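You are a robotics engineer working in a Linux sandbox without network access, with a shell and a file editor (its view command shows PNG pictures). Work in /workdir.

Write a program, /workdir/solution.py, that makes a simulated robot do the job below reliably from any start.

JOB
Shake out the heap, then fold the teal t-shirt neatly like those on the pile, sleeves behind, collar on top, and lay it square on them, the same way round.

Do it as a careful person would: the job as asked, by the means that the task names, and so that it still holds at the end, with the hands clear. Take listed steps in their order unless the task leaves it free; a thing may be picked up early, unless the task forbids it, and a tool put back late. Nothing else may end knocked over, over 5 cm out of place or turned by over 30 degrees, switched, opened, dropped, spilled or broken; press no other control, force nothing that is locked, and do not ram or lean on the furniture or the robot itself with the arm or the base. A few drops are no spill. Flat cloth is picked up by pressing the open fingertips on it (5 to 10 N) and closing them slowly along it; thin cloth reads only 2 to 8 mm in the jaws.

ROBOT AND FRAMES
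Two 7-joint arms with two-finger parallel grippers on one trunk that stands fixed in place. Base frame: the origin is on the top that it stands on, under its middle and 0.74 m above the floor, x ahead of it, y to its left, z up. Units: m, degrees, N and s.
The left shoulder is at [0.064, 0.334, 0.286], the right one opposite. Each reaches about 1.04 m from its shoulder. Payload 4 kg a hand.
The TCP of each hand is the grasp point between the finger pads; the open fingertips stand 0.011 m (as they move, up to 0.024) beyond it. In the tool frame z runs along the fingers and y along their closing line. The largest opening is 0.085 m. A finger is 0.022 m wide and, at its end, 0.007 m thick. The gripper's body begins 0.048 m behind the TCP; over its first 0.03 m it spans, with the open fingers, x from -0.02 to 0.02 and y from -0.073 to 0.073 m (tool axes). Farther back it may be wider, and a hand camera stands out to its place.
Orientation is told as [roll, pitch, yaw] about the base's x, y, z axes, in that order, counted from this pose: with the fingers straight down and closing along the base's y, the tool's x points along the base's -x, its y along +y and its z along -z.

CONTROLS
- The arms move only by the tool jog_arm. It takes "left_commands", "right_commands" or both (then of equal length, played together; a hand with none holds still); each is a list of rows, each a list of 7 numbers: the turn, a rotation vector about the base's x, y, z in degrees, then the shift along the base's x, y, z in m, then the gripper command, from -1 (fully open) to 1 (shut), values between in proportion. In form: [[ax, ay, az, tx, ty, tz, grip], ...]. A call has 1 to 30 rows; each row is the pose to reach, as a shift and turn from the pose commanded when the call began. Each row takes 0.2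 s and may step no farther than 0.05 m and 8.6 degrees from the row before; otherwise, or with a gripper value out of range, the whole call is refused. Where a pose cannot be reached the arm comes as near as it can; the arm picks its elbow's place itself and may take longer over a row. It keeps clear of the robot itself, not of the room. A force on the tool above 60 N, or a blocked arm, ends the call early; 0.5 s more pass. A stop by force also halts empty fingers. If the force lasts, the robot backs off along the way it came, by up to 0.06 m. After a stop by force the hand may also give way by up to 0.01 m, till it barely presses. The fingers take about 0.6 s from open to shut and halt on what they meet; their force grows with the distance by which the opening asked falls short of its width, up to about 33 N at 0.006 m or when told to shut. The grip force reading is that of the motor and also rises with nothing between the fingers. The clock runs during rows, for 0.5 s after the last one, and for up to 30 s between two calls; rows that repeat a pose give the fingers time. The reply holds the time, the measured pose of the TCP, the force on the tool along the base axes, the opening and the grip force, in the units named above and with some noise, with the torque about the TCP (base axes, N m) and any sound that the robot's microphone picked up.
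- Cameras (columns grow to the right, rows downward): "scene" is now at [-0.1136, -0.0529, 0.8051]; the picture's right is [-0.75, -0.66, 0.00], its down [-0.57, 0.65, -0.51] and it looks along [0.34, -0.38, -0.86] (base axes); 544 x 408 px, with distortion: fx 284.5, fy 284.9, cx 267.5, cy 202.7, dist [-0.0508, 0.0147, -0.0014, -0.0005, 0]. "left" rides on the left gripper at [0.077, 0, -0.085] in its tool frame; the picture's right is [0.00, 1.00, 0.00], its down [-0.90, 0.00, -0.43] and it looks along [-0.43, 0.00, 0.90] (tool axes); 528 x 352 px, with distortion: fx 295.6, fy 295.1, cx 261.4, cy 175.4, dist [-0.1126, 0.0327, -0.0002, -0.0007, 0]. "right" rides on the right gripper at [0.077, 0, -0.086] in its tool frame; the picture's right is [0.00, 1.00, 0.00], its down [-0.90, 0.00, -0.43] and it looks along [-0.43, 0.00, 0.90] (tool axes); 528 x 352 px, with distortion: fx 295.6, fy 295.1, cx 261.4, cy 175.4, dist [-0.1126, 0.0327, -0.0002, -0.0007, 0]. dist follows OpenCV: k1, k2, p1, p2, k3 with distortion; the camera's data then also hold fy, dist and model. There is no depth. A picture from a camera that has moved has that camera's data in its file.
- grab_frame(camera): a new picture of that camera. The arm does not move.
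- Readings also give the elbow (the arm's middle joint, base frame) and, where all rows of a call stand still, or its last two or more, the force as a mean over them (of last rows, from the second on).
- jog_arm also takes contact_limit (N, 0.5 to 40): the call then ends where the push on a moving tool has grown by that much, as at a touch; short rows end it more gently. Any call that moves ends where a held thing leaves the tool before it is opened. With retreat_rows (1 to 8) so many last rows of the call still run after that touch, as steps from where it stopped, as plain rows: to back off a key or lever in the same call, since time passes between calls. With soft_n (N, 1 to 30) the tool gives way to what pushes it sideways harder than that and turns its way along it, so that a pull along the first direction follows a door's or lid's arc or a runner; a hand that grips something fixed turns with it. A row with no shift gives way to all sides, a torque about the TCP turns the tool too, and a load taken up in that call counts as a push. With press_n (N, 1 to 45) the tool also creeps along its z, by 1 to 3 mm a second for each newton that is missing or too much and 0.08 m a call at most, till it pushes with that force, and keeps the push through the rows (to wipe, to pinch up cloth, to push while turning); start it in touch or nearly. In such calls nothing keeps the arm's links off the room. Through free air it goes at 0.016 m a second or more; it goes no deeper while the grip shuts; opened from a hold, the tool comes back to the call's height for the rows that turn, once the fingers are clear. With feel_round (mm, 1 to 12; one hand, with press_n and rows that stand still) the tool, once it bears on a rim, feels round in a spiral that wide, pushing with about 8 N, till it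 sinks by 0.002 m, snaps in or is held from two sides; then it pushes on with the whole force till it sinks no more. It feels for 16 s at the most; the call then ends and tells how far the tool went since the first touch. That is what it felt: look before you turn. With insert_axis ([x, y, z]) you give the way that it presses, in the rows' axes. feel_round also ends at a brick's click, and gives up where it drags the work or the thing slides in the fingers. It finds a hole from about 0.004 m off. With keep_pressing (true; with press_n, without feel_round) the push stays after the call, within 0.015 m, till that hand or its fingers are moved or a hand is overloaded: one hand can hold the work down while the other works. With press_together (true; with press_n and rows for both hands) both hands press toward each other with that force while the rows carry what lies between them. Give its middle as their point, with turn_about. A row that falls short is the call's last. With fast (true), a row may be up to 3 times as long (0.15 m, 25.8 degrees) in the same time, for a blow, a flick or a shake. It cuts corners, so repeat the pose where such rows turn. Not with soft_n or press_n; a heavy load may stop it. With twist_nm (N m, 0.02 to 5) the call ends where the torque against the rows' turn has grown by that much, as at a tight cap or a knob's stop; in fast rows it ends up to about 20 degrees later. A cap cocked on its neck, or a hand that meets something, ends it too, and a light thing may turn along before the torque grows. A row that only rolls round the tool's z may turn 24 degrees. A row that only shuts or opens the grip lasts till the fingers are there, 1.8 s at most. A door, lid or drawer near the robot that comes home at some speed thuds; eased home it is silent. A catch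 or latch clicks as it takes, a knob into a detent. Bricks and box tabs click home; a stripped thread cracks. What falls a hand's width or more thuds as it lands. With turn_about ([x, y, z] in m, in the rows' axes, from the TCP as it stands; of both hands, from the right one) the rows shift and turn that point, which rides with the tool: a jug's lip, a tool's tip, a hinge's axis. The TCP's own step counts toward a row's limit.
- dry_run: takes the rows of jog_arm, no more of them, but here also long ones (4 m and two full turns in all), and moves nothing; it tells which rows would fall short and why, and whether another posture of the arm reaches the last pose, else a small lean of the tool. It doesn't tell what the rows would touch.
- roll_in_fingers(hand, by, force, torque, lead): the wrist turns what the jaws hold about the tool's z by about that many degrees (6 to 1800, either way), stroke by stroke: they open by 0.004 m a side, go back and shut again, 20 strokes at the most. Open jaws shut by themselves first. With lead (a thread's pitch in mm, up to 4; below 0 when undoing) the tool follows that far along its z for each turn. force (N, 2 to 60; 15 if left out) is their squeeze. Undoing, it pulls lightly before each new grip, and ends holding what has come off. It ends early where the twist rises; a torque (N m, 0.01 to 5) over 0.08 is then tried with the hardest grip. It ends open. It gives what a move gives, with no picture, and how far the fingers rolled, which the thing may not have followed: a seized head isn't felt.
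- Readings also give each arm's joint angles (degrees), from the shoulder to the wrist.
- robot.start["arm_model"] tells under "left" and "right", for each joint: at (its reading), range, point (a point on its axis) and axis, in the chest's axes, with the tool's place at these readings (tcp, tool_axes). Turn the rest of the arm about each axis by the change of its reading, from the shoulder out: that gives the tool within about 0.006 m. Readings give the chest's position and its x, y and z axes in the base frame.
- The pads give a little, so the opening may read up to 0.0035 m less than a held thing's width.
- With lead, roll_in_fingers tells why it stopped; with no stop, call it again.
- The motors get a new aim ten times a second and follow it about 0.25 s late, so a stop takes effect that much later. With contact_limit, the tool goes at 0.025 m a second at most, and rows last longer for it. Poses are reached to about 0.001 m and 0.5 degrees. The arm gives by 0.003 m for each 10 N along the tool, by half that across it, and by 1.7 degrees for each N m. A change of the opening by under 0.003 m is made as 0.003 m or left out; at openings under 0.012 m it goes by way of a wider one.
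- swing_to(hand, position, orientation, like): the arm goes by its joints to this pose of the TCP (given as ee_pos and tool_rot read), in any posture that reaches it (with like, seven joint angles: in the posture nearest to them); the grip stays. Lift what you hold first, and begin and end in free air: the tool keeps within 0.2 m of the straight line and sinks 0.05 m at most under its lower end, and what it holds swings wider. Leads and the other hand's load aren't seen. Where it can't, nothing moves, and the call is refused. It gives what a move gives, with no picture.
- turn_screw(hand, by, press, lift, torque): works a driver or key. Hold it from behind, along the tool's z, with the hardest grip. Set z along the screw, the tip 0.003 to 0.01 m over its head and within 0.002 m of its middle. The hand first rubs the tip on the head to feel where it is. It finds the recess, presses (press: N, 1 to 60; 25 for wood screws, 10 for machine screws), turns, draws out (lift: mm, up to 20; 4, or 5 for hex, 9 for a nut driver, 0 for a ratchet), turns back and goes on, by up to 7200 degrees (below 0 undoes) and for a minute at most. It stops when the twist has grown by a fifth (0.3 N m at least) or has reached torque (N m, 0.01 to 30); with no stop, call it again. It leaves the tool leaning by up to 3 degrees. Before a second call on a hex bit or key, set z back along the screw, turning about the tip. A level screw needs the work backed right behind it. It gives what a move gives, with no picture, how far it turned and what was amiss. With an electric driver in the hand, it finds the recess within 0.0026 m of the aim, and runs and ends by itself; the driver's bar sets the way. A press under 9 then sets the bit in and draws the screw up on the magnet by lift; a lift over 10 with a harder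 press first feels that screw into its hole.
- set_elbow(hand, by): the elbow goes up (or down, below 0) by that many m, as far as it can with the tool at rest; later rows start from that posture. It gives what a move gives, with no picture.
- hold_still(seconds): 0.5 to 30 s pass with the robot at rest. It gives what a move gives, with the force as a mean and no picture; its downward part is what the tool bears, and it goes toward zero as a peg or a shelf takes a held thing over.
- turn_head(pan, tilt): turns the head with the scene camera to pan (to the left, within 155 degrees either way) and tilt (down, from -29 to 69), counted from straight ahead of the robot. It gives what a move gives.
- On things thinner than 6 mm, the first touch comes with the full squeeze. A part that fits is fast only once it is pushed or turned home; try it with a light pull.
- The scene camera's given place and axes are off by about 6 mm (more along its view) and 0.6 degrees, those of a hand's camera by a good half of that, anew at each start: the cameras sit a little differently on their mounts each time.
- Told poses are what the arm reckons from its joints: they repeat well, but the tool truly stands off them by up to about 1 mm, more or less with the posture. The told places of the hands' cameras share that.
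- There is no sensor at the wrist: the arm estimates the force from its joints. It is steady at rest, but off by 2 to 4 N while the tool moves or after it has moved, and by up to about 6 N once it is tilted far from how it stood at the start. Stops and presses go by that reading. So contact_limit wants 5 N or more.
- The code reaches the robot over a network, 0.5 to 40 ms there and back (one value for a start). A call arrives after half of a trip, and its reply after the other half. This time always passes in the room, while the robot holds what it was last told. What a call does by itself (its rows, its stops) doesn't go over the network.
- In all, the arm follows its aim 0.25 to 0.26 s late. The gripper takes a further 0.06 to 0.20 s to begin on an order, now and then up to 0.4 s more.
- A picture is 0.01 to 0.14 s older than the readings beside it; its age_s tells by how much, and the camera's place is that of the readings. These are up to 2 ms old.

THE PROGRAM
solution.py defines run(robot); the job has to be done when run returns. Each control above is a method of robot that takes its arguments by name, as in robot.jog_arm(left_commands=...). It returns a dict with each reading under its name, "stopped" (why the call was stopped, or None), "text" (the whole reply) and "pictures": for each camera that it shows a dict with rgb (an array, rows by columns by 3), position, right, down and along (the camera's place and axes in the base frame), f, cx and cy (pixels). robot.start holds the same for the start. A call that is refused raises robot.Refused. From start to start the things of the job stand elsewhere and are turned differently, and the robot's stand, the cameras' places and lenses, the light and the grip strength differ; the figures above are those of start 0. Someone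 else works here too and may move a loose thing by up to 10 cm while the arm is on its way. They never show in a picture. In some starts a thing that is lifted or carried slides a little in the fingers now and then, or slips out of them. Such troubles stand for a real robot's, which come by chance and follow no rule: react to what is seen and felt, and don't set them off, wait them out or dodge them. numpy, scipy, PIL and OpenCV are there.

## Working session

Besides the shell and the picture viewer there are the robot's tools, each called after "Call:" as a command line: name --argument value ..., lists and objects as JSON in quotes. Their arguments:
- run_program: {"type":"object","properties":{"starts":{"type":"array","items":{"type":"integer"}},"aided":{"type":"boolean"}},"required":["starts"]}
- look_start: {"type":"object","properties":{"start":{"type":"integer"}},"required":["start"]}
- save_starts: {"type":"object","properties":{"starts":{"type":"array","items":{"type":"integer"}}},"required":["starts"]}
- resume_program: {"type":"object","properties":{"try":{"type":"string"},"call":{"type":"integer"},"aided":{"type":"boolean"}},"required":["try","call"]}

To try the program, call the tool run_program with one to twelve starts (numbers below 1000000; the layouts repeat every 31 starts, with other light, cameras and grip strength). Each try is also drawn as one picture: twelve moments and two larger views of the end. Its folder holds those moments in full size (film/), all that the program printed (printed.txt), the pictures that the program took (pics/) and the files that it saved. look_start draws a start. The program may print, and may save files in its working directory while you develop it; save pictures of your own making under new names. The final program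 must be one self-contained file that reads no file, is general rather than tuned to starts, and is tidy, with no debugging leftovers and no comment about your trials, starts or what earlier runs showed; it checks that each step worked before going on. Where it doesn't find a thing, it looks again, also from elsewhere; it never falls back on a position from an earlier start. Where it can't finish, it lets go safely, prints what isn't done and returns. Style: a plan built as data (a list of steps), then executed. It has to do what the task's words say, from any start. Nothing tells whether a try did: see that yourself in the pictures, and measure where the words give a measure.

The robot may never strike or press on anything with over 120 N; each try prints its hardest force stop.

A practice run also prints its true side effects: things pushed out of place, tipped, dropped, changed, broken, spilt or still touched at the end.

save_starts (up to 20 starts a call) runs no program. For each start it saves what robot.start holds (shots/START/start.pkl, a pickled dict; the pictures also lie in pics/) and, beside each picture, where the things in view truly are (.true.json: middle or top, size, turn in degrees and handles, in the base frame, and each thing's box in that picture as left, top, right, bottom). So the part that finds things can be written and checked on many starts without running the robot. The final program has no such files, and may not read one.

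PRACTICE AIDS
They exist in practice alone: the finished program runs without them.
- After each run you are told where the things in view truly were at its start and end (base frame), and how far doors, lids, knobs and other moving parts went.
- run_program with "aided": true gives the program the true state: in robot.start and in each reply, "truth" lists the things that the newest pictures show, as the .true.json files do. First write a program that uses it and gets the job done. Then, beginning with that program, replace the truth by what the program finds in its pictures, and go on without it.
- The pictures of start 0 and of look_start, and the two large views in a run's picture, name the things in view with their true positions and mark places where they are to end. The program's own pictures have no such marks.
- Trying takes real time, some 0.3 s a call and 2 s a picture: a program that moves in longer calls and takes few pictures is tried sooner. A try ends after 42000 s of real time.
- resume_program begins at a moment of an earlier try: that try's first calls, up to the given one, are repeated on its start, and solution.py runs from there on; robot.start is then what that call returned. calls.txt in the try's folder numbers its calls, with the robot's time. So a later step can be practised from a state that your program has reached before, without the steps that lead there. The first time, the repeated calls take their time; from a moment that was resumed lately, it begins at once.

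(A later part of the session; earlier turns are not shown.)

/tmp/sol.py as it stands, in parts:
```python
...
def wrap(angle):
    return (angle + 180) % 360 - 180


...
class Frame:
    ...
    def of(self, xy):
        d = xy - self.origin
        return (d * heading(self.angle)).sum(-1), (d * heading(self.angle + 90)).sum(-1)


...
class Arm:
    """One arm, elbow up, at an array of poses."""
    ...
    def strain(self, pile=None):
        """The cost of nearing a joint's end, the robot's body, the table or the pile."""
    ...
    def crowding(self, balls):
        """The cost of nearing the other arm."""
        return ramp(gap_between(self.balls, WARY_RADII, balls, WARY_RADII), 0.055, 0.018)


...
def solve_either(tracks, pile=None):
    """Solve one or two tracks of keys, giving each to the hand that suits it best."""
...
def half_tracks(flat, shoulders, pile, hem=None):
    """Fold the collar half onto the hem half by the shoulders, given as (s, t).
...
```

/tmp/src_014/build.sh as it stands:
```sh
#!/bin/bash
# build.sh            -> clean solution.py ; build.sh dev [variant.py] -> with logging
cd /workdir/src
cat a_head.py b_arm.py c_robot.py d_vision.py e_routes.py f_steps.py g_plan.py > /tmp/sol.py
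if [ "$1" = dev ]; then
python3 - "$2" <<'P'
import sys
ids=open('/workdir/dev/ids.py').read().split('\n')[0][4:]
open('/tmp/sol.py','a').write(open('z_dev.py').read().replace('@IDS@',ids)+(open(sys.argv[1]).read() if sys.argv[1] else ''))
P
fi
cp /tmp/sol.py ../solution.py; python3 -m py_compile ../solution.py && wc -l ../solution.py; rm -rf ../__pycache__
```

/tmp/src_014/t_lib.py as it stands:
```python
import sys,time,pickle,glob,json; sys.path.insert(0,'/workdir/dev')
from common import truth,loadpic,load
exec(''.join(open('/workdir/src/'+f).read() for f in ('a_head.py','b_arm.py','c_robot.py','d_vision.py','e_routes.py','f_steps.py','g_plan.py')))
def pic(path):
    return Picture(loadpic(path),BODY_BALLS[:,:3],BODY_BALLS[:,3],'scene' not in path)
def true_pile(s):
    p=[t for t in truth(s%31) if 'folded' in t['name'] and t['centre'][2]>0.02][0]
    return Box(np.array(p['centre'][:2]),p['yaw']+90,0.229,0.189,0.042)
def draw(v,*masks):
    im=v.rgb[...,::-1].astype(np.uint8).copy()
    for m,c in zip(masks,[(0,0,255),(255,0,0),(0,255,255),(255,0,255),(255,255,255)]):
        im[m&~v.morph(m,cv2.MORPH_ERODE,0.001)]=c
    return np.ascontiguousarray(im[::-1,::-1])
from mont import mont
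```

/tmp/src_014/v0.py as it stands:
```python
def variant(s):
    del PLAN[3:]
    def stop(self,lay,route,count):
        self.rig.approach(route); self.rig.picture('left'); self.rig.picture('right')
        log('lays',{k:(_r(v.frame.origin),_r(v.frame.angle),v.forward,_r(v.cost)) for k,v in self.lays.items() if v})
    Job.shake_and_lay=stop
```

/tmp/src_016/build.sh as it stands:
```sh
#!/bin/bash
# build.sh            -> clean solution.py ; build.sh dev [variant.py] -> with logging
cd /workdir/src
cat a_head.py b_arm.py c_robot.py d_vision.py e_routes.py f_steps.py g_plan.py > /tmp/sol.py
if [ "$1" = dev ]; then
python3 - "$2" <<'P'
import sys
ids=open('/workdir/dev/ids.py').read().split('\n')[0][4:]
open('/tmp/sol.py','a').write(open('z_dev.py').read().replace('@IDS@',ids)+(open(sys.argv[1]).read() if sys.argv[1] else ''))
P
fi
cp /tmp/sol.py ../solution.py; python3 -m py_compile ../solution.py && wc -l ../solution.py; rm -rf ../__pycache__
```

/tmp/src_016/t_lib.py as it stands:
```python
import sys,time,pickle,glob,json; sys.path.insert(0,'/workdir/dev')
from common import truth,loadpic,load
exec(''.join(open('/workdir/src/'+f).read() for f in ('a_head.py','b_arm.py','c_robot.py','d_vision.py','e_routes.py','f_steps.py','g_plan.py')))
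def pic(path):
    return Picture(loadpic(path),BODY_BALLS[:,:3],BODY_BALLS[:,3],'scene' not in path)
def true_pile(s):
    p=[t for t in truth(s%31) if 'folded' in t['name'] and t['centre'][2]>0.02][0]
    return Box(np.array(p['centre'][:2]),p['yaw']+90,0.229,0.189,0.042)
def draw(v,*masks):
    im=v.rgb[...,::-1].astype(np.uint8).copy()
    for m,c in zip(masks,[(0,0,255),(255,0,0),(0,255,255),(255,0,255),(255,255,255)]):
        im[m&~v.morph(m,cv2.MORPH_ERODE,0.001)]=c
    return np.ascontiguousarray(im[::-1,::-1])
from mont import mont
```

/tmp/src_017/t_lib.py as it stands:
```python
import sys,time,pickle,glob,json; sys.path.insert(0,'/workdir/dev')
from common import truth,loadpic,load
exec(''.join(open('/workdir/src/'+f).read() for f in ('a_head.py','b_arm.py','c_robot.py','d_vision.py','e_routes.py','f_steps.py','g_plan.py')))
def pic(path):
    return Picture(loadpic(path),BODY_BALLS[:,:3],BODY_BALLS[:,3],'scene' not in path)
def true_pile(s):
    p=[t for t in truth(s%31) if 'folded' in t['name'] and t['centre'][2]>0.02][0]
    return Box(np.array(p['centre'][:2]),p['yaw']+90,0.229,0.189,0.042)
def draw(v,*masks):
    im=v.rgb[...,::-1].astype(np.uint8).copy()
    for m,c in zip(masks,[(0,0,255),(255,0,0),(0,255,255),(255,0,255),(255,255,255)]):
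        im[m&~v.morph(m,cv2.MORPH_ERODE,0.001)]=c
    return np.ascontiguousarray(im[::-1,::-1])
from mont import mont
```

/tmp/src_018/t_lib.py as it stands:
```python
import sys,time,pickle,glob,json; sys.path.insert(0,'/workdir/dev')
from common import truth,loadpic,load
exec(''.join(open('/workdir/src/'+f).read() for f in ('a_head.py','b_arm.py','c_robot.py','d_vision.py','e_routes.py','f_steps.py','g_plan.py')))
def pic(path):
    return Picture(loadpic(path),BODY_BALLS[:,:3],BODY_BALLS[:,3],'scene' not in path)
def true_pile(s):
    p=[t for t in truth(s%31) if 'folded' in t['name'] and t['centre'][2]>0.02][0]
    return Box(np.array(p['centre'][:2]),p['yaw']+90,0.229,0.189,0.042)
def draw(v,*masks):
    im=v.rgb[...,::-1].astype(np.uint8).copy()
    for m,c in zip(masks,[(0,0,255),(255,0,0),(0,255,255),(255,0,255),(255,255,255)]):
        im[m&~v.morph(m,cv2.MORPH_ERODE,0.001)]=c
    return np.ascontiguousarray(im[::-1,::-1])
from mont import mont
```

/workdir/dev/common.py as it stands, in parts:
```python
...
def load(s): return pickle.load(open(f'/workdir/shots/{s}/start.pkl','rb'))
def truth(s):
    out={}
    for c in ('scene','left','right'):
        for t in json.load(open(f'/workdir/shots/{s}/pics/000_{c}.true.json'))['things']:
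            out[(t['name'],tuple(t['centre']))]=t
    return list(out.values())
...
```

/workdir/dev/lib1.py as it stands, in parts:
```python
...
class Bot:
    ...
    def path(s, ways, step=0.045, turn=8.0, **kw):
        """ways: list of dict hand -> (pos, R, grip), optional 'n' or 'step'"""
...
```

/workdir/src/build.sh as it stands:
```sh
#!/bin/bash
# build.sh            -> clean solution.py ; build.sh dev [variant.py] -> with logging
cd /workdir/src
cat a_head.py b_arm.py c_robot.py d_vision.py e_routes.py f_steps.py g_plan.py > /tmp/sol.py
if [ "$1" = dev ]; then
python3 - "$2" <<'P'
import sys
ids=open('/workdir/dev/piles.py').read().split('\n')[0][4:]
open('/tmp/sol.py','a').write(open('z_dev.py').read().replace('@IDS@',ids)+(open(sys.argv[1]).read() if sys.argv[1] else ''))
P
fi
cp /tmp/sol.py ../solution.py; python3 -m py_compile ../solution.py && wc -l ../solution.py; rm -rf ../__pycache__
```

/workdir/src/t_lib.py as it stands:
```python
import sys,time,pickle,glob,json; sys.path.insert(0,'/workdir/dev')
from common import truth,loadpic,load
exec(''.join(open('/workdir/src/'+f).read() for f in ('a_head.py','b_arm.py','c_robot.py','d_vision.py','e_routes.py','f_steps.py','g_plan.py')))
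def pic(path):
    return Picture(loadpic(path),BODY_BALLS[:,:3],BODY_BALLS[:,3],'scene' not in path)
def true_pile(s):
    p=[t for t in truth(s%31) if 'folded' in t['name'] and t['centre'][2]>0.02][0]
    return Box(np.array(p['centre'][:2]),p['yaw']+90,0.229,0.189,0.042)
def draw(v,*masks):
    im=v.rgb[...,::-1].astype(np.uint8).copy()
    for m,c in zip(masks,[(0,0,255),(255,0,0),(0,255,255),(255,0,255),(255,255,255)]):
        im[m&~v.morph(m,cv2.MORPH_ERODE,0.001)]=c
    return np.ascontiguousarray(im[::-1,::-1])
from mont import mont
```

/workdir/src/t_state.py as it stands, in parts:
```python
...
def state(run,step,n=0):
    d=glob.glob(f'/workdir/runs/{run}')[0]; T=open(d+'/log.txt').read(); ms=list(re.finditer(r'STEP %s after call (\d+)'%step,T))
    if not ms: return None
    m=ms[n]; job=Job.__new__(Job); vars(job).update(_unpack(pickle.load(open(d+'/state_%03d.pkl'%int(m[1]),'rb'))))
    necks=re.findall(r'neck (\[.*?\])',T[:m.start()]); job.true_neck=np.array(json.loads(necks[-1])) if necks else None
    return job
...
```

View /workdir/pics/v.png

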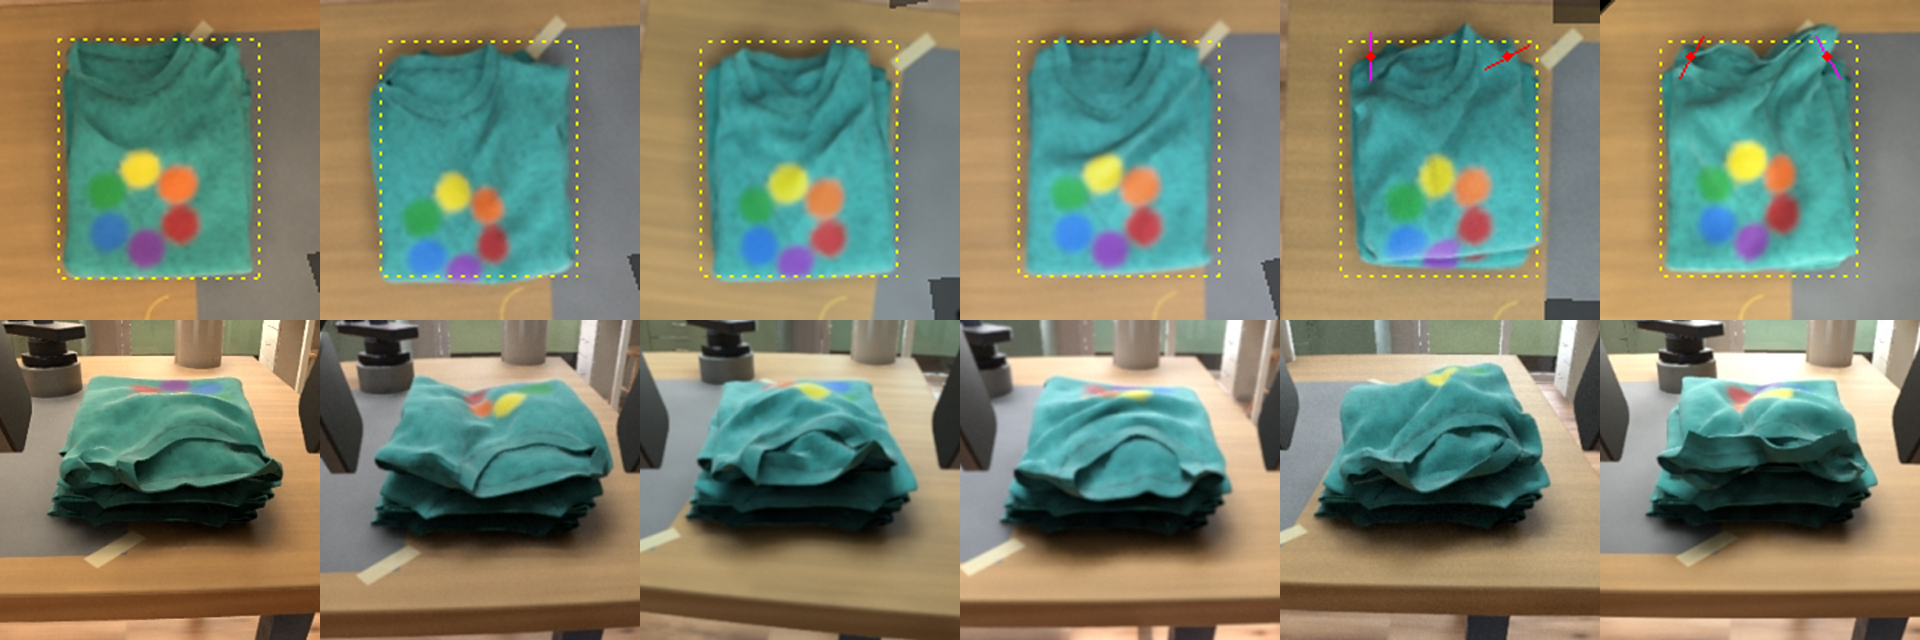

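```bash
cd /workdir/src; cat t_mock.py; grep -h -A2 "STEP half" ../runs/023_start{225,231}/log.txt | cut -c1-200 | head -8;  grep -h "lays" ../runs/023_start{225,231,224,232}/log.txt | cut -c1-300; cat > /tmp/a.py <<'E'
import sys; sys.path.insert(0,'/workdir/src')
from t_state import *
for r in ('023*225','023*231','023*224','023*232','023*242'):
    j=state(r,'half'); print(r,j.flat)
    for t in (0.045,0.052,0.06,0.067):
        out=[]
        for hem in (0.42,0.44,0.46):
            rt=solve_either(half_tracks(j.flat,[(0.01,t),(0.01,-t)],j.pile,hem),j.pile); out.append(round(rt.cost))
        A={h:Arm(h,p) for h,p in rt.poses.items()}
        print('  ',t,out,'strain',[np.round(a.strain(j.pile)).astype(int).tolist() for a in A.values()],'crowd',np.round(A['left'].crowding(A['right'].balls)).astype(int).tolist())
E
python3 /tmp/a.py
```

```text
"""python3 t_mock.py starts... : runs ../solution.py (dev build) on a kinematic mock"""
import sys,os,time,pickle,glob,json; sys.path.insert(0,'/workdir/dev')
from common import truth,load,loadpic
import numpy as np, cv2
SRC=open('/workdir/solution.py').read()
TAB=pickle.load(open('/workdir/dev/tables.pkl','rb'))
HEAP=np.array([(0.13,0),(0.11,0.05),(0.085,0.055),(0.06,0.08),(0.02,0.065),(-0.04,0.06),(-0.08,0.045),(-0.07,0.015),(-0.12,0.005),(-0.095,-0.075),(-0.075,-0.07),(-0.05,-0.087),(0.03,-0.095),(0.08,-0.075)])
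def half(p): return np.array(list(p)+[(s,-t) for s,t in p[::-1]])
FLAT=half([(0.008,0),(0,0.055),(0.02,0.095),(0.06,0.16),(0.11,0.22),(0.18,0.2),(0.19,0.16),(0.415,0.16)])
SHAKEN=half([(0.03,0),(0.03,0.16),(0.22,0.165),(0.27,0.21),(0.33,0.21),(0.28,0.08),(0.24,0)])
DOTS=[((0.0,0),(230,225,50)),((0.02,-0.034),(40,170,90)),((0.06,-0.034),(45,125,220)),((0.08,0),(140,80,200)),((0.06,0.034),(200,60,65)),((0.02,0.034),(240,130,70))]
def terms(G,a,pile):
    g=type('g',(),G)
    body=g.gap_between(a.balls[...,:-1,:],g.ARM_RADII[:-1],g.BODY_BALLS[:,:3],g.BODY_BALLS[:,3])
    own=(g.norm(a.balls[...,:7,:]-a.shoulder)-g.ARM_RADII[:7]-0.07).min(-1)
    low=(a.balls[...,2:6,2]-g.ARM_RADII[2:6]).min(-1)
    return 'span %.2f bend %.0f twist %.0f rad %.2f body %.3f own %.3f low %.3f'%(a.span,a.bend,a.twist,a.radius,body,own,low)
def mock(s):
    os.makedirs(f'/tmp/mock/{s}',exist_ok=True); os.chdir(f'/tmp/mock/{s}')
    for f in glob.glob('*.png'): os.remove(f)
    G={}; exec(SRC,G); g=type('g',(),G); Frame,R=G['Frame'],G['Rotation']
    tr=truth(s); p=[t for t in tr if 'folded' in t['name'] and t['centre'][2]>0.02][0]
    pile=G['Box'](np.array(p['centre'][:2]),p['yaw']+90,0.222,0.184,0.04)
    oc=np.array([t for t in tr if t['name']=='teal t-shirt'][0]['own_corners'])[:,:2]
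    W=dict(frame=Frame(oc[2:].mean(0),G['bearing'](oc[3]-oc[2])),poly=HEAP,dots=None,taut=0.41)
    class Refused(Exception): pass
    class Rob:
        def __init__(self):
            self.start=dict(load(s),truth=tr); self.st={k:v for k,v in self.start.items() if k not in ('pictures','truth')}; self.t=0; self.cpu=time.process_time()
        def axes(self,h): return R.from_euler('xyz',self.st[h+'_tool_rot'],degrees=True).as_matrix()*[-1,1,-1]
        def put(self,h,pos,ax):
            st=self.st; st[h+'_ee_pos']=list(map(float,pos)); st[h+'_tool_rot']=R.from_matrix(ax*[-1,1,-1]).as_euler('xyz',degrees=True).tolist()
            lean=np.degrees(np.arccos(np.clip(-ax[2,2],-1,1)))*G['unit'](-ax[:2,2]); pose=np.r_[pos-G['tcp_shift'](ax),0,lean]
            x,y,_=ax[:,0]@G['tool_axes'](pose); pose[3]=-np.degrees(np.arctan2(y,x)); a=G['Arm'](h,pose)
            st[h+'_elbow']=a.elbow.tolist(); st[h+'_joint angles']=[0,10,0,90,0,80,float(a.twist)*(-1 if h=='left' else 1)]
            return a
        def out(self,dt,stopped=None,**k):
            self.t+=dt+time.process_time()-self.cpu; self.st['time_s']=self.t; o=dict(self.st,stopped=stopped,text='',**k); self.cpu=time.process_time(); return o
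        def swing_to(self,hand,position,orientation,like):
            a=self.put(hand,position,R.from_euler('xyz',orientation,degrees=True).as_matrix()*[-1,1,-1]); return self.out(5)
        def set_elbow(self,**k): return self.out(2)
        def turn_head(self,**k): return self.out(1)
        def hold_still(self,seconds): return self.out(seconds)
        def jog_arm(self,fast=False,press_n=None,contact_limit=None,**k):
            c={h[:-9]:np.array(v) for h,v in k.items() if h.endswith('_commands')}; n=len(next(iter(c.values()))); m=3 if fast else 1; stopped=None
            base={h:(np.array(self.st[h+'_ee_pos']),self.axes(h)) for h in c}
            for h,rows in c.items():
                if len(rows)!=n or n>30: raise Refused('count')
                r=np.vstack([np.zeros(7),rows]); q=R.from_rotvec(r[:,:3],degrees=True)
                if np.linalg.norm(np.diff(r[:,3:6],axis=0),axis=1).max()>0.05*m or np.degrees((q[1:]*q[:-1].inv()).magnitude()).max()>8.6*m: raise Refused('step too far')
            worst=0
            for i in range(n):
                A={h:self.put(h,base[h][0]+c[h][i,3:6],R.from_rotvec(c[h][i,:3],degrees=True).as_matrix()@base[h][1]) if h in c else self.put(h,np.array(self.st[h+'_ee_pos']),self.axes(h)) for h in ('left','right')}
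                v=[float(A[h].strain(None if G['_STEP'][0] in ('fetch','return') else pile)) for h in A]+[float(A['left'].crowding(A['right'].balls))]
                if max(v)>worst: worst=max(v); why=np.round(v,1).tolist(),i,n,G['_STEP'][0],terms(G,A['left' if v[0]>v[1] else 'right'],pile)
                if contact_limit and len(c)==1 and self.st[list(c)[0]+'_ee_pos'][2]<0.067: h=list(c)[0]; self.st[h+'_ee_pos'][2]=0.066; stopped='force'; break
                if contact_limit and len(c)==2 and np.linalg.norm(np.subtract(self.st['left_ee_pos'],self.st['right_ee_pos']))>W['taut']-0.035: stopped='force'; break
            if worst>4: G['log']('   MOCK strain l,r,crowd',why)
            for h in c:
                gap=(1-c[h][-1,6])*0.0425; self.st[h+'_width']=max(gap,0.006); self.st[h+'_gripper_force']=30 if gap<1e-4 else 0
            return self.out(0.2*n+0.5+(2 if press_n or contact_limit else 0),stopped)
        def grab_frame(self,camera):
            if camera=='scene': return self.out(0,pictures=self.start['pictures'])
            t=time.process_time()
            d=dict(self.start['pictures'][camera]); ax=self.axes(camera); ca=ax@G['HAND_CAMERA_AXES']; ca/=np.linalg.norm(ca,axis=0)
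            d.update(position=np.array(self.st[camera+'_ee_pos'])+ax@G['HAND_CAMERA'],right=ca[:,0],down=ca[:,1],along=ca[:,2])
            im=np.zeros_like(d['rgb']); im[:]=(190,155,105); d['rgb']=im; P=G['Picture'](d,np.zeros((0,3)),[],False)
            def poly(xy,z,col):
                xy=np.vstack([np.linspace(a,b,12) for a,b in zip(xy,np.roll(xy,-1,0))]); px=P.pixels(G['lifted'](xy,z)); px=px[px[:,0]>-9000]
                if len(px)>2: cv2.fillPoly(im,[np.round(px*16).astype(np.int32)],col,cv2.LINE_AA,4)
            def dots(f,z):
                for (a,b),col in DOTS: poly(G['ring'](f.at(a,b),0.018),z,col)
            poly(pile.at(*(np.array([(1,1),(1,-1),(-1,-1),(-1,1)])*[0.111,0.092]).T),0.03,(65,170,170)); dots(Frame(pile.at(-0.015),pile.angle+180),0.04)
            xy=W['frame'].at(*W['poly'].T); z=W.get('z',0.008)
            poly(xy,z,(65,170,170))
            if W['dots']: dots(W['dots'],z)
            self.cpu+=time.process_time()-t
            return self.out(0,pictures={camera:d})
    Rob.Refused=Refused
    J=G['Job']; sal=J.shake_and_lay
    def sal2(self,lay,*a,**k):
        W['taut']=lay.width+0.01; o=sal(self,lay,*a,**k); W.update(frame=lay.frame if lay.run<0.35 else Frame(lay.frame.at(0.035),lay.frame.angle),poly=SHAKEN if lay.run<0.35 else FLAT,dots=None,z=0.008)
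        if lay.run<0.35 and ((self.rig_first_left_is_3)!=lay.forward): W['dots']=Frame(lay.frame.at(0.2),lay.frame.angle+180)
        return o
    J.shake_and_lay=sal2
    pin=G['Rig'].pinch
    def pin2(self,route,*a,**k):
        job=G['_JOB'][0]; step=G['_STEP'][0]
        if os.environ.get('KEYS')==step:
            for h,ps in route.poses.items():
                for q in ps: a_=G['Arm'](h,q); G['log']('   MOCK key',h[0],np.round(q[:3],2).tolist(),np.round(q[3:]).tolist(),round(float(a_.strain(pile)),1),terms(G,a_,pile))
        if step=='shake': job.rig_first_left_is_3=bool(np.linalg.norm(route.poses['left'][1,:2]-oc[3])<0.06)
        if 'side' in step:
            k_=1 if 'left' in step else -1; q=W['poly'].copy(); q[:,1]=k_*np.minimum(k_*q[:,1],0.092); W['poly']=q
        if step=='half':
            f=Frame(pile.at(-0.34),pile.angle) if job.on_pile else W['frame']; W.update(frame=Frame(f.at(0.34),f.angle),poly=np.array([(1,1),(1,-1),(-1,-1),(-1,1)])*[0.112,0.092],dots=Frame(f.at(0.325),f.angle+180),z=0.06 if job.on_pile else 0.02)
        if step=='stack': W.update(frame=pile,dots=Frame(pile.at(-0.015),pile.angle+180),z=0.06)
        return pin(self,route,*a,**k)
    G['Rig'].pinch=pin2
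    pp=J.push_pile
    def pp2(self,goal):
        pp(self,goal); pile.origin=self.pile.origin
        if G['_STEP'][0]=='return': W.update(dots=Frame(pile.at(-0.015),pile.angle+180))
    J.push_pile=pp2
    ron=J.route_on
    def ron2(self,keys):
        r=ron(self,keys)
        if os.environ.get('KEYS')=='on':
            for h,ps in r.poses.items():
                for q in ps: a_=G['Arm'](h,q); G['log']('   MOCK key',h[0],np.round(q[:3],2).tolist(),np.round(q[3:]).tolist(),round(float(a_.strain(pile)),1),terms(G,a_,pile))
        return r
    J.route_on=ron2
    try: G['run'](Rob())
    except Exception as e:
        import traceback; G['log']('CRASH',traceback.format_exc())
    return s
if __name__=='__main__':
    from multiprocessing import Pool
    cv2.setNumThreads(1)
    L=[int(a) for a in sys.argv[1:]] or list(range(31))
    for s in Pool(2).imap(mock,L):
        lines=open(f'/tmp/mock/{s}/log.txt').read().split('\n')
        print(s,'t',lines[-2].split()[0] if lines[-2].split() else '','routes',' '.join(l.split()[3] for l in lines if ' route ' in l),*['\n     '+l[15:190] for l in lines if 'TROUBLE' in l or 'MOCK' in l or 'Error' in l])
 223.1  1520 STEP half after call 75
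 223.1  1520    outline s 0.0 0.442 0.03:-62/60 0.06:-66/62 0.12:-69/75 0.18:-73/69 0.24:-74/70 0.30:-75/73 0.36:-75/77 0.40:-77/79
 223.1  1521    route 121.7 l at [0.14, 0.075] yaw 267 lean 0/22 r at [0.156, -0.024] yaw 297 lean 18/50
--
 225.7  1523 STEP half after call 76
 225.7  1523    outline s 0.0 0.442 0.03:-62/61 0.06:-66/62 0.12:-69/75 0.18:-73/69 0.24:-74/70 0.30:-75/73 0.36:-75/77 0.40:-77/79
 225.7  1523    route 121.7 l at [0.14, 0.075] yaw 267 lean 0/22 r at [0.156, -0.024] yaw 297 lean 18/50
--
  41.2   321    lays {True: ([0.106, 0.041], 8.409, True, False, 24.689), False: ([0.571, 0.228], -151.591, False, False, 18.527), 'shaken': ([0.23, 0.197], -21.591, True, False, 10.889)} place [0.478, -0.23]
  40.3   275    lays {True: ([0.141, 0.009], -1.455, True, False, 14.499), False: ([0.623, 0.117], -151.455, False, False, 111.65), 'shaken': ([0.296, -0.155], 58.545, True, False, 8.269)} place [0.47, 0.381]
  40.7   311    lays {True: ([0.202, -0.078], 55.319, True, False, 23.015), False: ([0.598, 0.2], -154.681, False, False, 16.788), 'shaken': ([0.299, 0.172], -54.681, True, False, 11.182)} place [0.478, -0.233]
  43.3   328    lays {True: ([0.157, 0.053], -33.327, True, False, 21.965), False: ([0.636, -0.166], 166.673, False, False, 18.347), 'shaken': ([0.219, -0.108], 26.673, True, False, 9.1)} place [0.343, -0.392]
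023*225 Frame(origin=array([0.1317472 , 0.01788202]), angle=np.float64(13.208177767495277))
   0.045 [91, 91, 92] strain [[0, 0, 0, 0, 0, 0, 0, 0, 0, 0], [0, 25, 0, 0, 0, 0, 0, 0, 0, 0]] crowd [1, 23, 0, 0, 0, 0, 0, 0, 0, 0]
   0.052 [51, 52, 52] strain [[0, 0, 0, 0, 0, 0, 0, 0, 0, 0], [0, 31, 0, 0, 0, 0, 0, 0, 0, 0]] crowd [1, 3, 1, 0, 0, 0, 0, 0, 0, 0]
   0.06 [50, 50, 50] strain [[0, 1, 0, 0, 0, 0, 0, 0, 0, 0], [0, 2, 1, 0, 0, 0, 0, 0, 0, 0]] crowd [0, 18, 0, 0, 0, 0, 0, 0, 0, 0]
   0.067 [25, 26, 26] strain [[0, 4, 0, 0, 0, 0, 0, 0, 0, 0], [0, 9, 0, 0, 0, 0, 0, 0, 0, 0]] crowd [0, 1, 1, 0, 0, 0, 0, 0, 0, 0]
023*231 Frame(origin=array([ 0.14965177, -0.00829273]), angle=np.float64(0.6849196511164317))
   0.045 [134, 134, 133] strain [[0, 1, 0, 0, 0, 0, 0, 0, 0, 0], [1, 14, 0, 0, 0, 0, 0, 0, 0, 0]] crowd [1, 51, 0, 0, 0, 0, 0, 0, 0, 0]
   0.052 [100, 100, 100] strain [[0, 5, 0, 0, 0, 0, 0, 0, 0, 0], [1, 23, 0, 0, 0, 0, 0, 0, 0, 0]] crowd [1, 29, 0, 0, 0, 0, 0, 0, 0, 0]
   0.06 [74, 74, 74] strain [[0, 16, 0, 0, 0, 0, 0, 0, 0, 0], [0, 1, 0, 0, 0, 0, 0, 0, 0, 0]] crowd [0, 23, 0, 0, 0, 0, 0, 0, 0, 0]
   0.067 [60, 60, 60] strain [[0, 1, 0, 0, 0, 0, 0, 0, 0, 0], [0, 5, 0, 0, 0, 0, 0, 0, 0, 0]] crowd [0, 22, 0, 0, 0, 0, 0, 0, 0, 0]
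023*224 Frame(origin=array([0.56941643, 0.18543021]), angle=np.float64(-155.42605665838784))
   0.045 [11, 12, 13] strain [[0, 0, 0, 0, 0, 0, 0, 0, 0, 0], [0, 0, 0, 0, 0, 0, 0, 0, 1, 0]] crowd [0, 0, 0, 0, 0, 0, 0, 0, 0, 0]
   0.052 [9, 10, 10] strain [[0, 0, 0, 0, 0, 0, 0, 0, 0, 0], [0, 0, 0, 0, 0, 0, 0, 0, 1, 0]] crowd [0, 0, 0, 0, 0, 0, 0, 0, 0, 0]
   0.06 [9, 9, 10] strain [[0, 0, 0, 0, 0, 0, 0, 0, 0, 0], [0, 0, 0, 0, 0, 0, 0, 0, 1, 0]] crowd [0, 0, 0, 0, 0, 0, 0, 0, 0, 0]
   0.067 [8, 9, 10] strain [[0, 0, 0, 0, 0, 0, 0, 0, 0, 0], [0, 0, 0, 0, 0, 0, 0, 0, 1, 0]] crowd [0, 0, 0, 0, 0, 0, 0, 0, 0, 0]
023*232 Frame(origin=array([ 0.62693986, -0.11093637]), angle=np.float64(173.97154867143934))
   0.045 [8, 9, 10] strain [[0, 0, 0, 0, 0, 0, 0, 0, 0, 0], [0, 0, 0, 0, 0, 0, 0, 0, 1, 0]] crowd [0, 0, 0, 0, 0, 0, 0, 0, 0, 0]
   0.052 [6, 7, 8] strain [[0, 0, 0, 0, 0, 0, 0, 0, 0, 0], [0, 0, 0, 0, 0, 0, 0, 0, 0, 0]] crowd [0, 0, 0, 0, 0, 0, 0, 0, 0, 0]
   0.06 [5, 6, 7] strain [[0, 0, 0, 0, 0, 0, 0, 0, 0, 0], [0, 0, 0, 0, 0, 0, 0, 0, 0, 0]] crowd [0, 0, 0, 0, 0, 0, 0, 0, 0, 0]
   0.067 [5, 5, 6] strain [[0, 0, 0, 0, 0, 0, 0, 0, 0, 0], [0, 0, 0, 0, 0, 0, 0, 0, 0, 0]] crowd [0, 0, 0, 0, 0, 0, 0, 0, 0, 0]
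023*242 Frame(origin=array([0.57132106, 0.18233994]), angle=np.float64(-158.0119346501793))
   0.045 [11, 11, 12] strain [[0, 0, 0, 0, 0, 0, 0, 0, 0, 0], [0, 0, 0, 0, 0, 0, 0, 0, 0, 0]] crowd [0, 0, 0, 0, 0, 0, 0, 0, 0, 0]
   0.052 [9, 9, 10] strain [[0, 0, 0, 0, 0, 0, 0, 0, 0, 0], [0, 0, 0, 0, 0, 0, 0, 0, 0, 0]] crowd [0, 0, 0, 0, 0, 0, 0, 0, 0, 0]
   0.06 [8, 8, 9] strain [[0, 0, 0, 0, 0, 0, 0, 0, 0, 0], [0, 0, 0, 0, 0, 0, 0, 0, 0, 0]] crowd [0, 0, 0, 0, 0, 0, 0, 0, 0, 0]
   0.067 [7, 8, 9] strain [[0, 0, 0, 0, 0, 0, 0, 0, 0, 0], [0, 0, 0, 0, 0, 0, 0, 0, 0, 0]] crowd [0, 0, 0, 0, 0, 0, 0, 0, 0, 0]
```

```bash
cd /workdir/src; mkdir -p ../old/ctx11; cp *.py ../old/ctx11/; ./build.sh dev v0.py; export OMP_NUM_THREADS=1 OPENBLAS_NUM_THREADS=1; KEYS=half python3 t_mock.py 3 14; grep -E "lays|MOCK key" /tmp/mock/3/log.txt | cut -c1-260 | awk 'NR==1||NR==2||NR==3||NR==4||NR==14||NR==15||NR==16'; python3 - <<'E'
import cv2,glob,numpy as np
ims=[cv2.imread(f) for s in (3,14) for f in sorted(glob.glob(f'/tmp/mock/{s}/v*rightside.png'))[:1]]+[cv2.imread(sorted(glob.glob(f'/workdir/runs/023_start{s}/v*rightside.png'))[0]) for s in (225,231)]
cv2.imwrite('/workdir/pics/v.png',np.hstack(ims))
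E
```

```text
1848 ../solution.py
Giving up, as the cloth lies where the hands cannot get at it. Not done: fold it in half, collar on top; have the pile within reach of both hands; see that it has the pile's size; lay it square on the pile; see that it lies square on the pile; leave the pile where it stood; take the hands away
3 t 238.4 routes 0.0 9.4 23.1 0.7 0.6 101.1 101.1 101.1 
     OUBLE the cloth lies where the hands cannot get at it -> None l w0.0220 g0 z0.270 F[0.0, 0.0, 0.0] r w0.0850 g0 z0.455 F[0.0, 0.0, 0.0] 
     OUBLE the cloth lies where the hands cannot get at it -> None l w0.0350 g0 z0.270 F[0.0, 0.0, 0.0] r w0.0850 g0 z0.455 F[0.0, 0.0, 0.0] 
     OUBLE the cloth lies where the hands cannot get at it -> None l w0.0350 g0 z0.270 F[0.0, 0.0, 0.0] r w0.0850 g0 z0.455 F[0.0, 0.0, 0.0]
14 t 311.5 routes 0.0 8.8 5.8 3.1 3.2 5.9 12.6 
      MOCK key l [0.2, 0.08, 0.17] [89.0, 0.0, 6.0] 0.7 span 0.32 bend 39 twist 146 rad 0.26 body 0.059 own 0.112 low 0.202 
      MOCK key l [0.2, 0.08, 0.03] [89.0, 0.0, 0.0] 0.9 span 0.29 bend 13 twist 150 rad 0.29 body 0.053 own 0.170 low 0.062 
      MOCK key l [0.23, 0.08, 0.08] [89.0, 8.0, 8.0] 0.2 span 0.32 bend 26 twist 132 rad 0.30 body 0.055 own 0.173 low 0.102 
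      MOCK key l [0.32, 0.08, 0.12] [89.0, 8.0, 8.0] 0.0 span 0.40 bend 42 twist 123 rad 0.37 body 0.056 own 0.227 low 0.147 
      MOCK key l [0.42, 0.07, 0.14] [89.0, 8.0, 8.0] 0.0 span 0.48 bend 54 twist 116 rad 0.46 body 0.053 own 0.313 low 0.162 
      MOCK key l [0.53, 0.07, 0.11] [89.0, 0.0, 11.0] 0.0 span 0.52 bend 47 twist 112 rad 0.51 body 0.050 own 0.403 low 0.136 
      MOCK key l [0.6, 0.07, 0.05] [89.0, 0.0, 11.0] 0.0 span 0.58 bend 49 twist 109 rad 0.58 body 0.043 own 0.473 low 0.083 
      MOCK key l [0.6, 0.07, 0.05] [89.0, 0.0, 11.0] 0.0 span 0.58 bend 49 twist 109 rad 0.58 body 0.043 own 0.473 low 0.083 
      MOCK key l [0.64, 0.07, 0.05] [89.0, 0.0, 11.0] 0.0 span 0.61 bend 55 twist 108 rad 0.61 body 0.041 own 0.505 low 0.083 
      MOCK key l [0.64, 0.07, 0.19] [89.0, 0.0, 11.0] 0.0 span 0.65 bend 72 twist 108 rad 0.61 body 0.046 own 0.498 low 0.223 
      MOCK key r [0.2, -0.05, 0.17] [269.0, -0.0, -6.0] 1.0 span 0.34 bend 39 twist -151 rad 0.28 body 0.059 own 0.128 low 0.202 
      MOCK key r [0.2, -0.05, 0.03] [269.0, -0.0, -6.0] 1.1 span 0.28 bend 6 twist -151 rad 0.28 body 0.053 own 0.181 low 0.062 
      MOCK key r [0.23, -0.06, 0.08] [269.0, 8.0, -8.0] 0.4 span 0.33 bend 27 twist -138 rad 0.31 body 0.055 own 0.183 low 0.102 
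      MOCK key r [0.32, -0.06, 0.12] [269.0, 8.0, -8.0] 0.1 span 0.40 bend 42 twist -128 rad 0.38 body 0.055 own 0.232 low 0.147 
      MOCK key r [0.42, -0.06, 0.14] [269.0, 8.0, -8.0] 0.0 span 0.49 bend 53 twist -120 rad 0.46 body 0.053 own 0.313 low 0.162 
      MOCK key r [0.53, -0.06, 0.11] [269.0, 0.0, 0.0] 0.0 span 0.55 bend 54 twist -121 rad 0.54 body 0.048 own 0.405 low 0.138 
      MOCK key r [0.6, -0.06, 0.05] [269.0, 0.0, 0.0] 0.0 span 0.61 bend 56 twist -118 rad 0.60 body 0.042 own 0.481 low 0.084 
      MOCK key r [0.6, -0.06, 0.05] [269.0, 0.0, 0.0] 0.0 span 0.61 bend 56 twist -118 rad 0.60 body 0.042 own 0.481 low 0.084 
      MOCK key r [0.63, -0.06, 0.05] [269.0, 0.0, 0.0] 0.0 span 0.64 bend 62 twist -116 rad 0.63 body 0.039 own 0.514 low 0.084 
      MOCK key r [0.63, -0.06, 0.19] [269.0, 0.0, 0.0] 0.0 span 0.67 bend 80 twist -116 rad 0.63 body 0.044 own 0.498 low 0.224
  44.0    28    lays {True: ([0.077, 0.155], -40.239, True, True, 37.204), False: ([0.408, -0.174], 123.761, False, False, 170.505), 'shaken': ([0.437, 0.102], -126.239, False, False, 21.9)} place [0.319, -0.059]
```

View /workdir/pics/v.png

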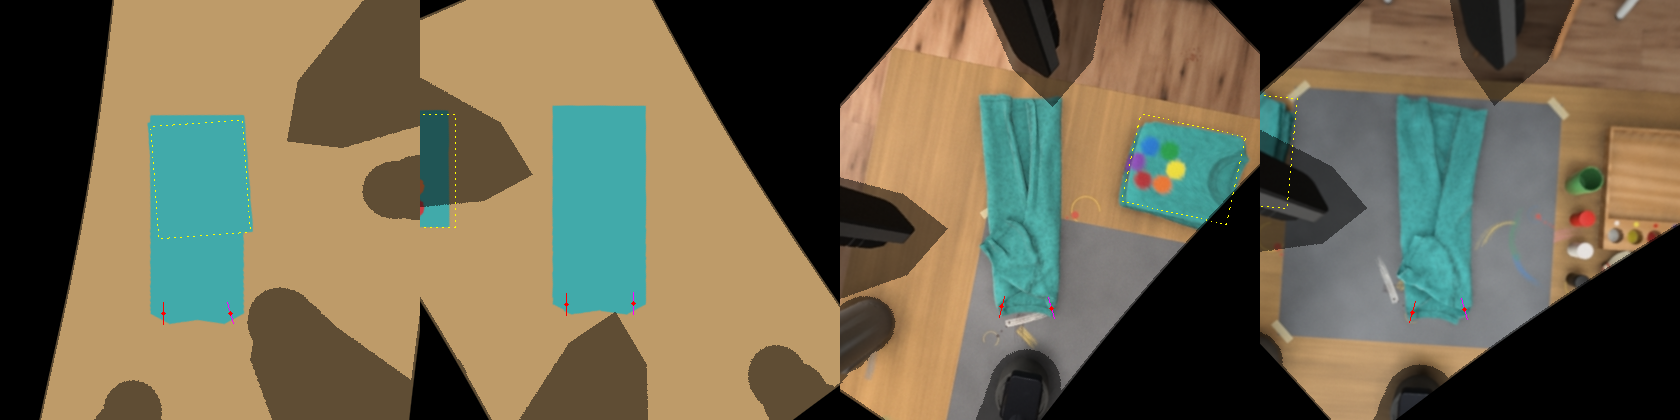

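```bash
cd /workdir/src; python3 - <<'E'
import sys; sys.path.insert(0,'/workdir/dev')
from common import load
m=load(0)['arm_model']
for h in ('left','right'):
    print(h,{k:(v if k!='joints' else [j['range'] for j in v]) for k,v in m[h].items()} if 'joints' in m[h] else m[h])
E
grep -h "NOTE\|REFUSED" ../runs/02[123]*/log.txt | cut -c15-150 | sed 's/[0-9.-]\+/N/g' | sort | uniq -c | sort -rn | head; grep -h "elbow off" ../runs/02[23]*/log.txt | awk '{print $8}' | sort -n | sed -n '1,3p;$p'; grep -h "elbow off" ../runs/02[23]*/log.txt | awk '{print $6}' | sort -n | tail -5; grep -h "TROUBLE" ../runs/02[0123]*/log.txt | cut -c15-75 | sed 's/ l w.*//' | sort | uniq -c | sort -rn
```

```text
left {'at': [42.26, 32.41, 0.5, 50.11, -0.23, 97.45, 138.19], 'range': [[-175.0, 175.0], [-126.0, 126.0], [-175.0, 175.0], [2.0, 145.0], [-175.0, 175.0], [-117.0, 117.0], [-175.0, 175.0]], 'point': [[0.06, 0.33, -0.1283], [0.0636, 0.334, 0.0], [0.1514, 0.2629, 0.1776], [0.2306, 0.1823, 0.3552], [0.3802, 0.0396, 0.3824], [0.4583, -0.0306, 0.3962], [0.4583, -0.0307, 0.2287]], 'axis': [[0.0, 0.0, -1.0], [0.6724, 0.7401, 0.0], [0.3967, -0.3604, 0.8443], [0.667, 0.745, 0.0047], [0.7383, -0.6618, 0.1303], [0.6674, 0.7447, 0.0007], [0.0009, 0.0001, -1.0]], 'slides': [False, False, False, False, False, False, False], 'tcp': [0.4584, -0.0307, 0.0867], 'tool_axes': [[-1.0, 0.001, -0.0009], [0.001, 1.0, 0.0001], [0.0009, 0.0001, -1.0]]}
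right {'at': [-28.95, 23.51, 14.87, 85.11, -6.16, 72.14, -135.48], 'range': [[-175.0, 175.0], [-126.0, 126.0], [-175.0, 175.0], [2.0, 145.0], [-175.0, 175.0], [-117.0, 117.0], [-175.0, 175.0]], 'point': [[0.06, -0.33, -0.1283], [0.0574, -0.3347, 0.0], [0.1277, -0.3809, 0.1929], [0.2055, -0.4169, 0.3852], [0.3512, -0.5514, 0.3208], [0.4232, -0.622, 0.2884], [0.4234, -0.622, 0.1209]], 'axis': [[0.0, 0.0, 1.0], [0.4841, 0.875, 0.0], [-0.3491, 0.1931, -0.917], [0.6739, 0.7317, -0.1024], [-0.6786, 0.6677, 0.3059], [0.7013, 0.7128, -0.0002], [-0.0005, 0.0008, 1.0]], 'slides': [False, False, False, False, False, False, False], 'tcp': [0.4235, -0.6221, -0.0211], 'tool_axes': [[-1.0, 0.0002, -0.0005], [0.0002, 1.0, -0.0008], [0.0005, -0.0008, -1.0]]}
      2   REFUSED swing_to left [N, N, N] the robot refused a move (it found no way there; nothing moved)
      1   NOTE left hand out of reach, approached as far as the arm can: row N (row N: joint N, N at its end (N is at the shoulder); short by 
-117
-109
-109
117
0.236
0.274
0.332
0.403
0.432
     10 ROUBLE the shirt doesn't lie flat -> shake
     10 ROUBLE the left hand caught no cloth -> None
      8 ROUBLE the cloth lies where the hands cannot get at it -> Non
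      8 ROUBLE something sticks out -> shake
      6 ROUBLE the right hand caught no cloth -> None
      4 ROUBLE the hem doesn't lie out straight -> shake
      3 ROUBLE forced -> shake
      1 ROUBLE the shirt lies face up -> spread
      1 ROUBLE the left hand fell short -> None
      1 ROUBLE it lies off the pile's edges -> shake
      1 ROUBLE a hand caught only the upper layers -> None
      1 ROUBLE I can't see the shirt -> find
      1 ROUBLE I can't make out the shirt's sides -> shake
```

```bash
cd /workdir; python3 - <<'E'
import cv2,glob,numpy as np
rows=[]
for s in (186,191,196,197,199,200,203,206,209,210,214):
    fs=sorted(glob.glob(f'/workdir/runs/022_start{s}/v*.png')); i=[k for k,f in enumerate(fs) if 'check' in f][0]
    fs=fs[i+1:]; 
    j=[k for k,f in enumerate(fs) if 'spread' in f]
    fs=fs[j[0]:] if j else []
    fs=[f for f in fs if 'shake' not in f][:5]
    ims=[]
    for f in fs:
        im=cv2.resize(cv2.imread(f)[60:-60,60:-60],(190,190),interpolation=cv2.INTER_AREA); cv2.putText(im,f'{s} '+f.split('/')[-1][1:-4],(2,10),0,0.38,(0,0,255),1); ims.append(im)
    rows.append(np.hstack(ims+[np.zeros((190,190,3),np.uint8)]*(5-len(ims))))
rows.append(np.zeros_like(rows[0]))
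cv2.imwrite('/workdir/pics/v.png',np.vstack([np.hstack(rows[i:i+2]) for i in range(0,12,2)]))
E
for s in 186 196 200 203 206 209 210 214; do echo -n "$s: "; awk '/STEP check/{f=1} f' runs/022_start$s/log.txt | grep -E "STEP|taut|TROUBLE" | awk '{ if ($3=="STEP") printf "%s ", $4; else if ($3=="taut") printf "(%s) ", $4; else printf "!%s_%s ", $5,$7 }'; echo; done
```

```text
186: check !sticks_-> shake !left_caught shake (0.173) room spread (0.261) measure !shirt_lie shake (0.473) room spread (0.296) 
196: check !->_l shake (0.157) room spread (0.173) measure !shirt_lie shake (0.253) room spread (0.288) measure !shirt_lie shake (0.419) room spread (0.28) measure 
200: check !->_l shake !left_caught shake (0.166) room spread (0.291) measure 
203: check !sticks_-> shake !left_caught shake (0.165) room spread (0.237) measure !shirt_lie shake (0.483) room spread (0.281) measure !shirt_face 
206: check !sticks_-> shake (0.163) room spread (0.245) measure !shirt_lie shake (0.376) room spread (0.273) measure 
209: check !lies_the shake (0.138) room spread (0.195) measure !shirt_lie shake (0.488) room spread (0.294) measure 
210: check !sticks_-> shake (0.139) room spread (0.263) measure !shirt_lie shake (0.5) room spread (0.272) measure 
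214: check !sticks_-> shake !right_caught shake (0.146) room spread (0.198) measure !shirt_lie shake (0.366) room spread (0.287) 
```

View /workdir/pics/v.png

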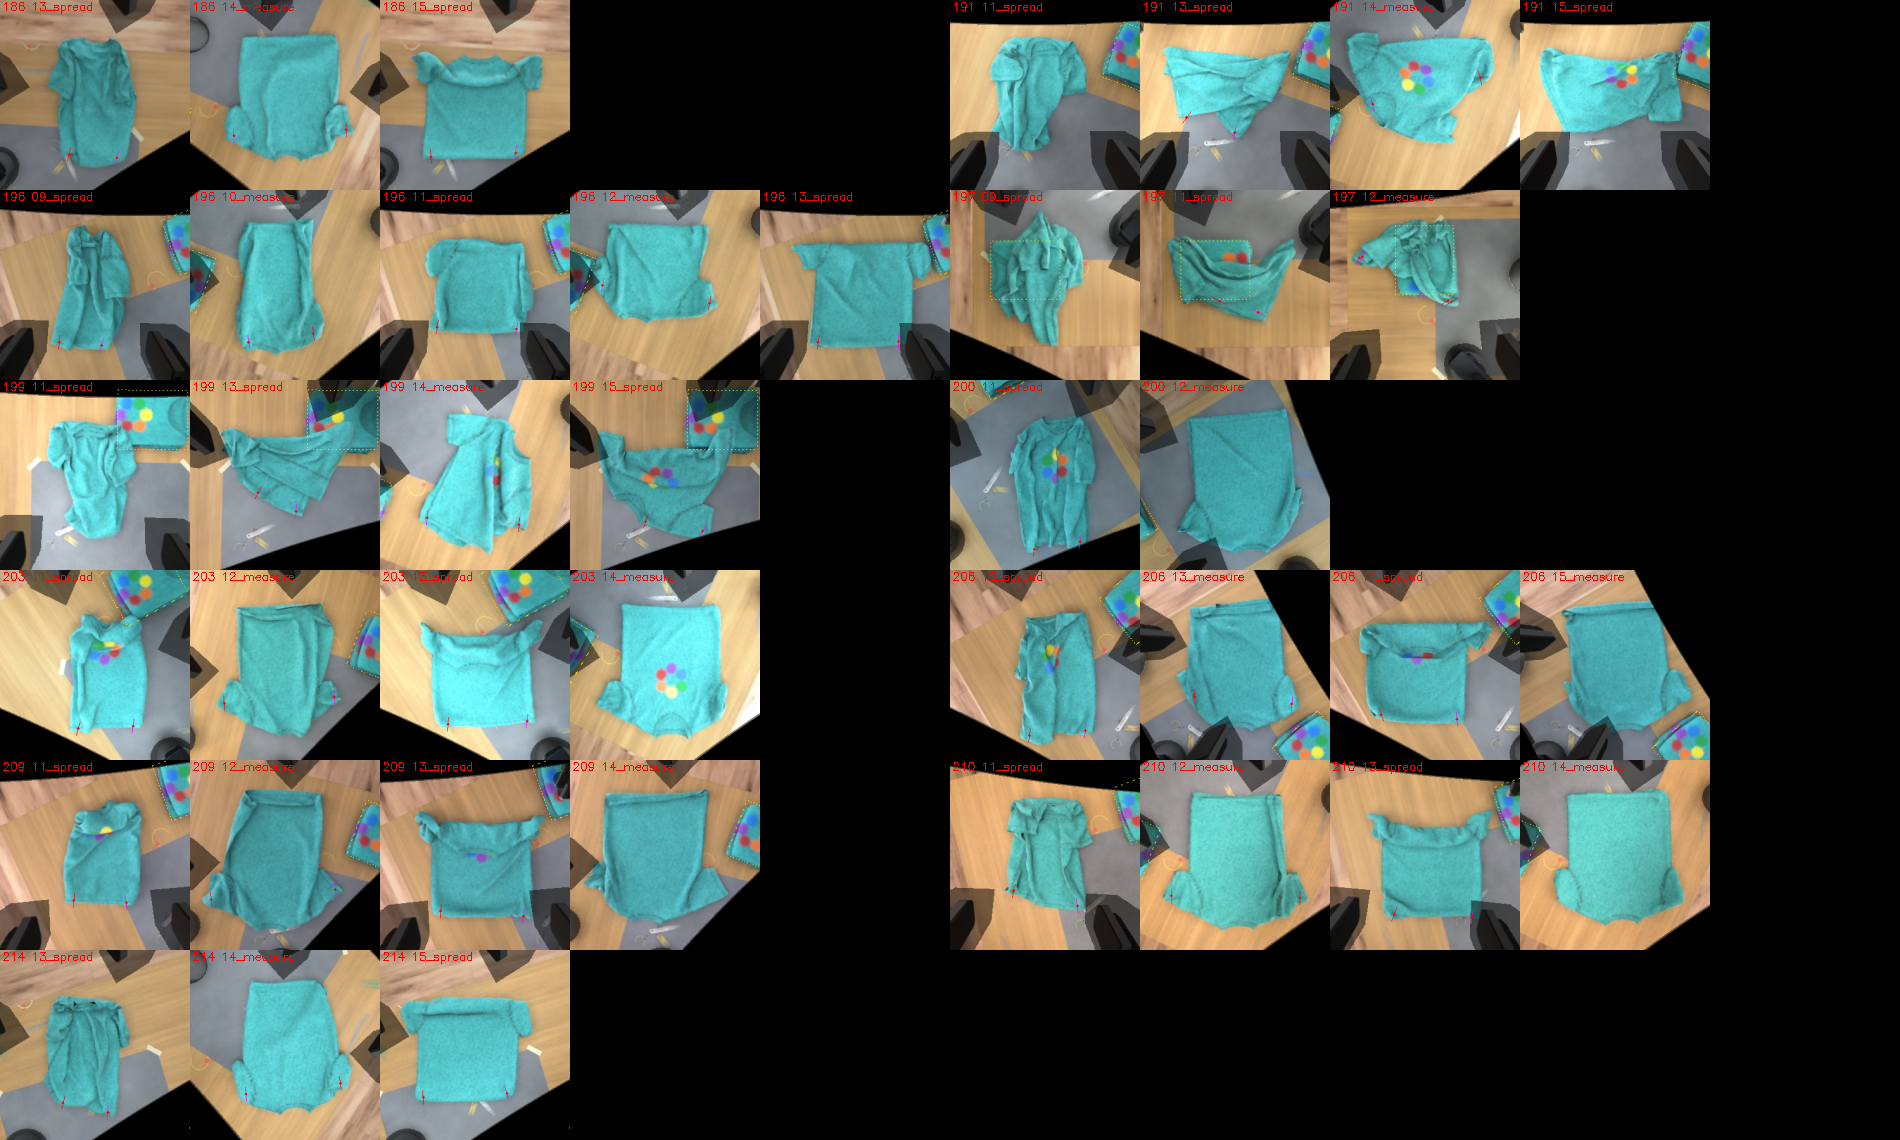

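```bash
cd /workdir/src; cat > /tmp/a.py <<'E'
import sys; sys.path.insert(0,'/workdir/src')
from t_state import *
R=[]
for d in sorted(glob.glob('/workdir/runs/02[0123]*')):
    r=d.split('/')[-1]; s=int(r.split('start')[1])
    j=state(r,'shake')
    if j is None: continue
    tp=true_pile(s); low=[t for t in truth(s%31) if 'folded' in t['name'] and t['centre'][2]<0.02][0]
    v=j.pile_view; pr=v.xy[v.printed&(np.abs(j.pile.of(v.xy)[1])<0.07)&(j.pile.of(v.xy)[0]>-0.085)].mean(0)
    R.append([*1000*np.array(tp.of(j.pile.origin)),wrap(j.pile.angle-tp.angle),1000*j.pile.length,1000*j.pile.width,1000*j.pile.top,*1000*np.array(tp.of(np.array(low['centre'][:2]))),wrap(low['yaw']+90-tp.angle),1000*tp.of(pr)[1]])
R=np.array(R); np.set_printoptions(precision=1,suppress=True,linewidth=150)
print('ds dt dangle L W top | low s t angle | print t'); print(R.mean(0)); print(R.std(0)); print(R.min(0)); print(R.max(0))
print('resid', (R[:,:3]-R[:,6:9]/2).std(0))
E
python3 /tmp/a.py
```

```text
ds dt dangle L W top | low s t angle | print t
[ -2.2   0.1  -0.2 219.2 184.8  40.4  -0.3  -8.6  -2.6  -3.1]
[2.9 3.  0.4 2.2 2.2 1.9 1.2 3.7 0.5 3.1]
[ -7.7  -6.3  -1.4 214.7 179.   36.7  -1.8 -15.   -3.  -10.2]
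[  4.6   6.4   0.9 223.9 188.9  43.6   1.7  -2.3  -2.    3. ]
resid [2.7 3.2 0.4]
```

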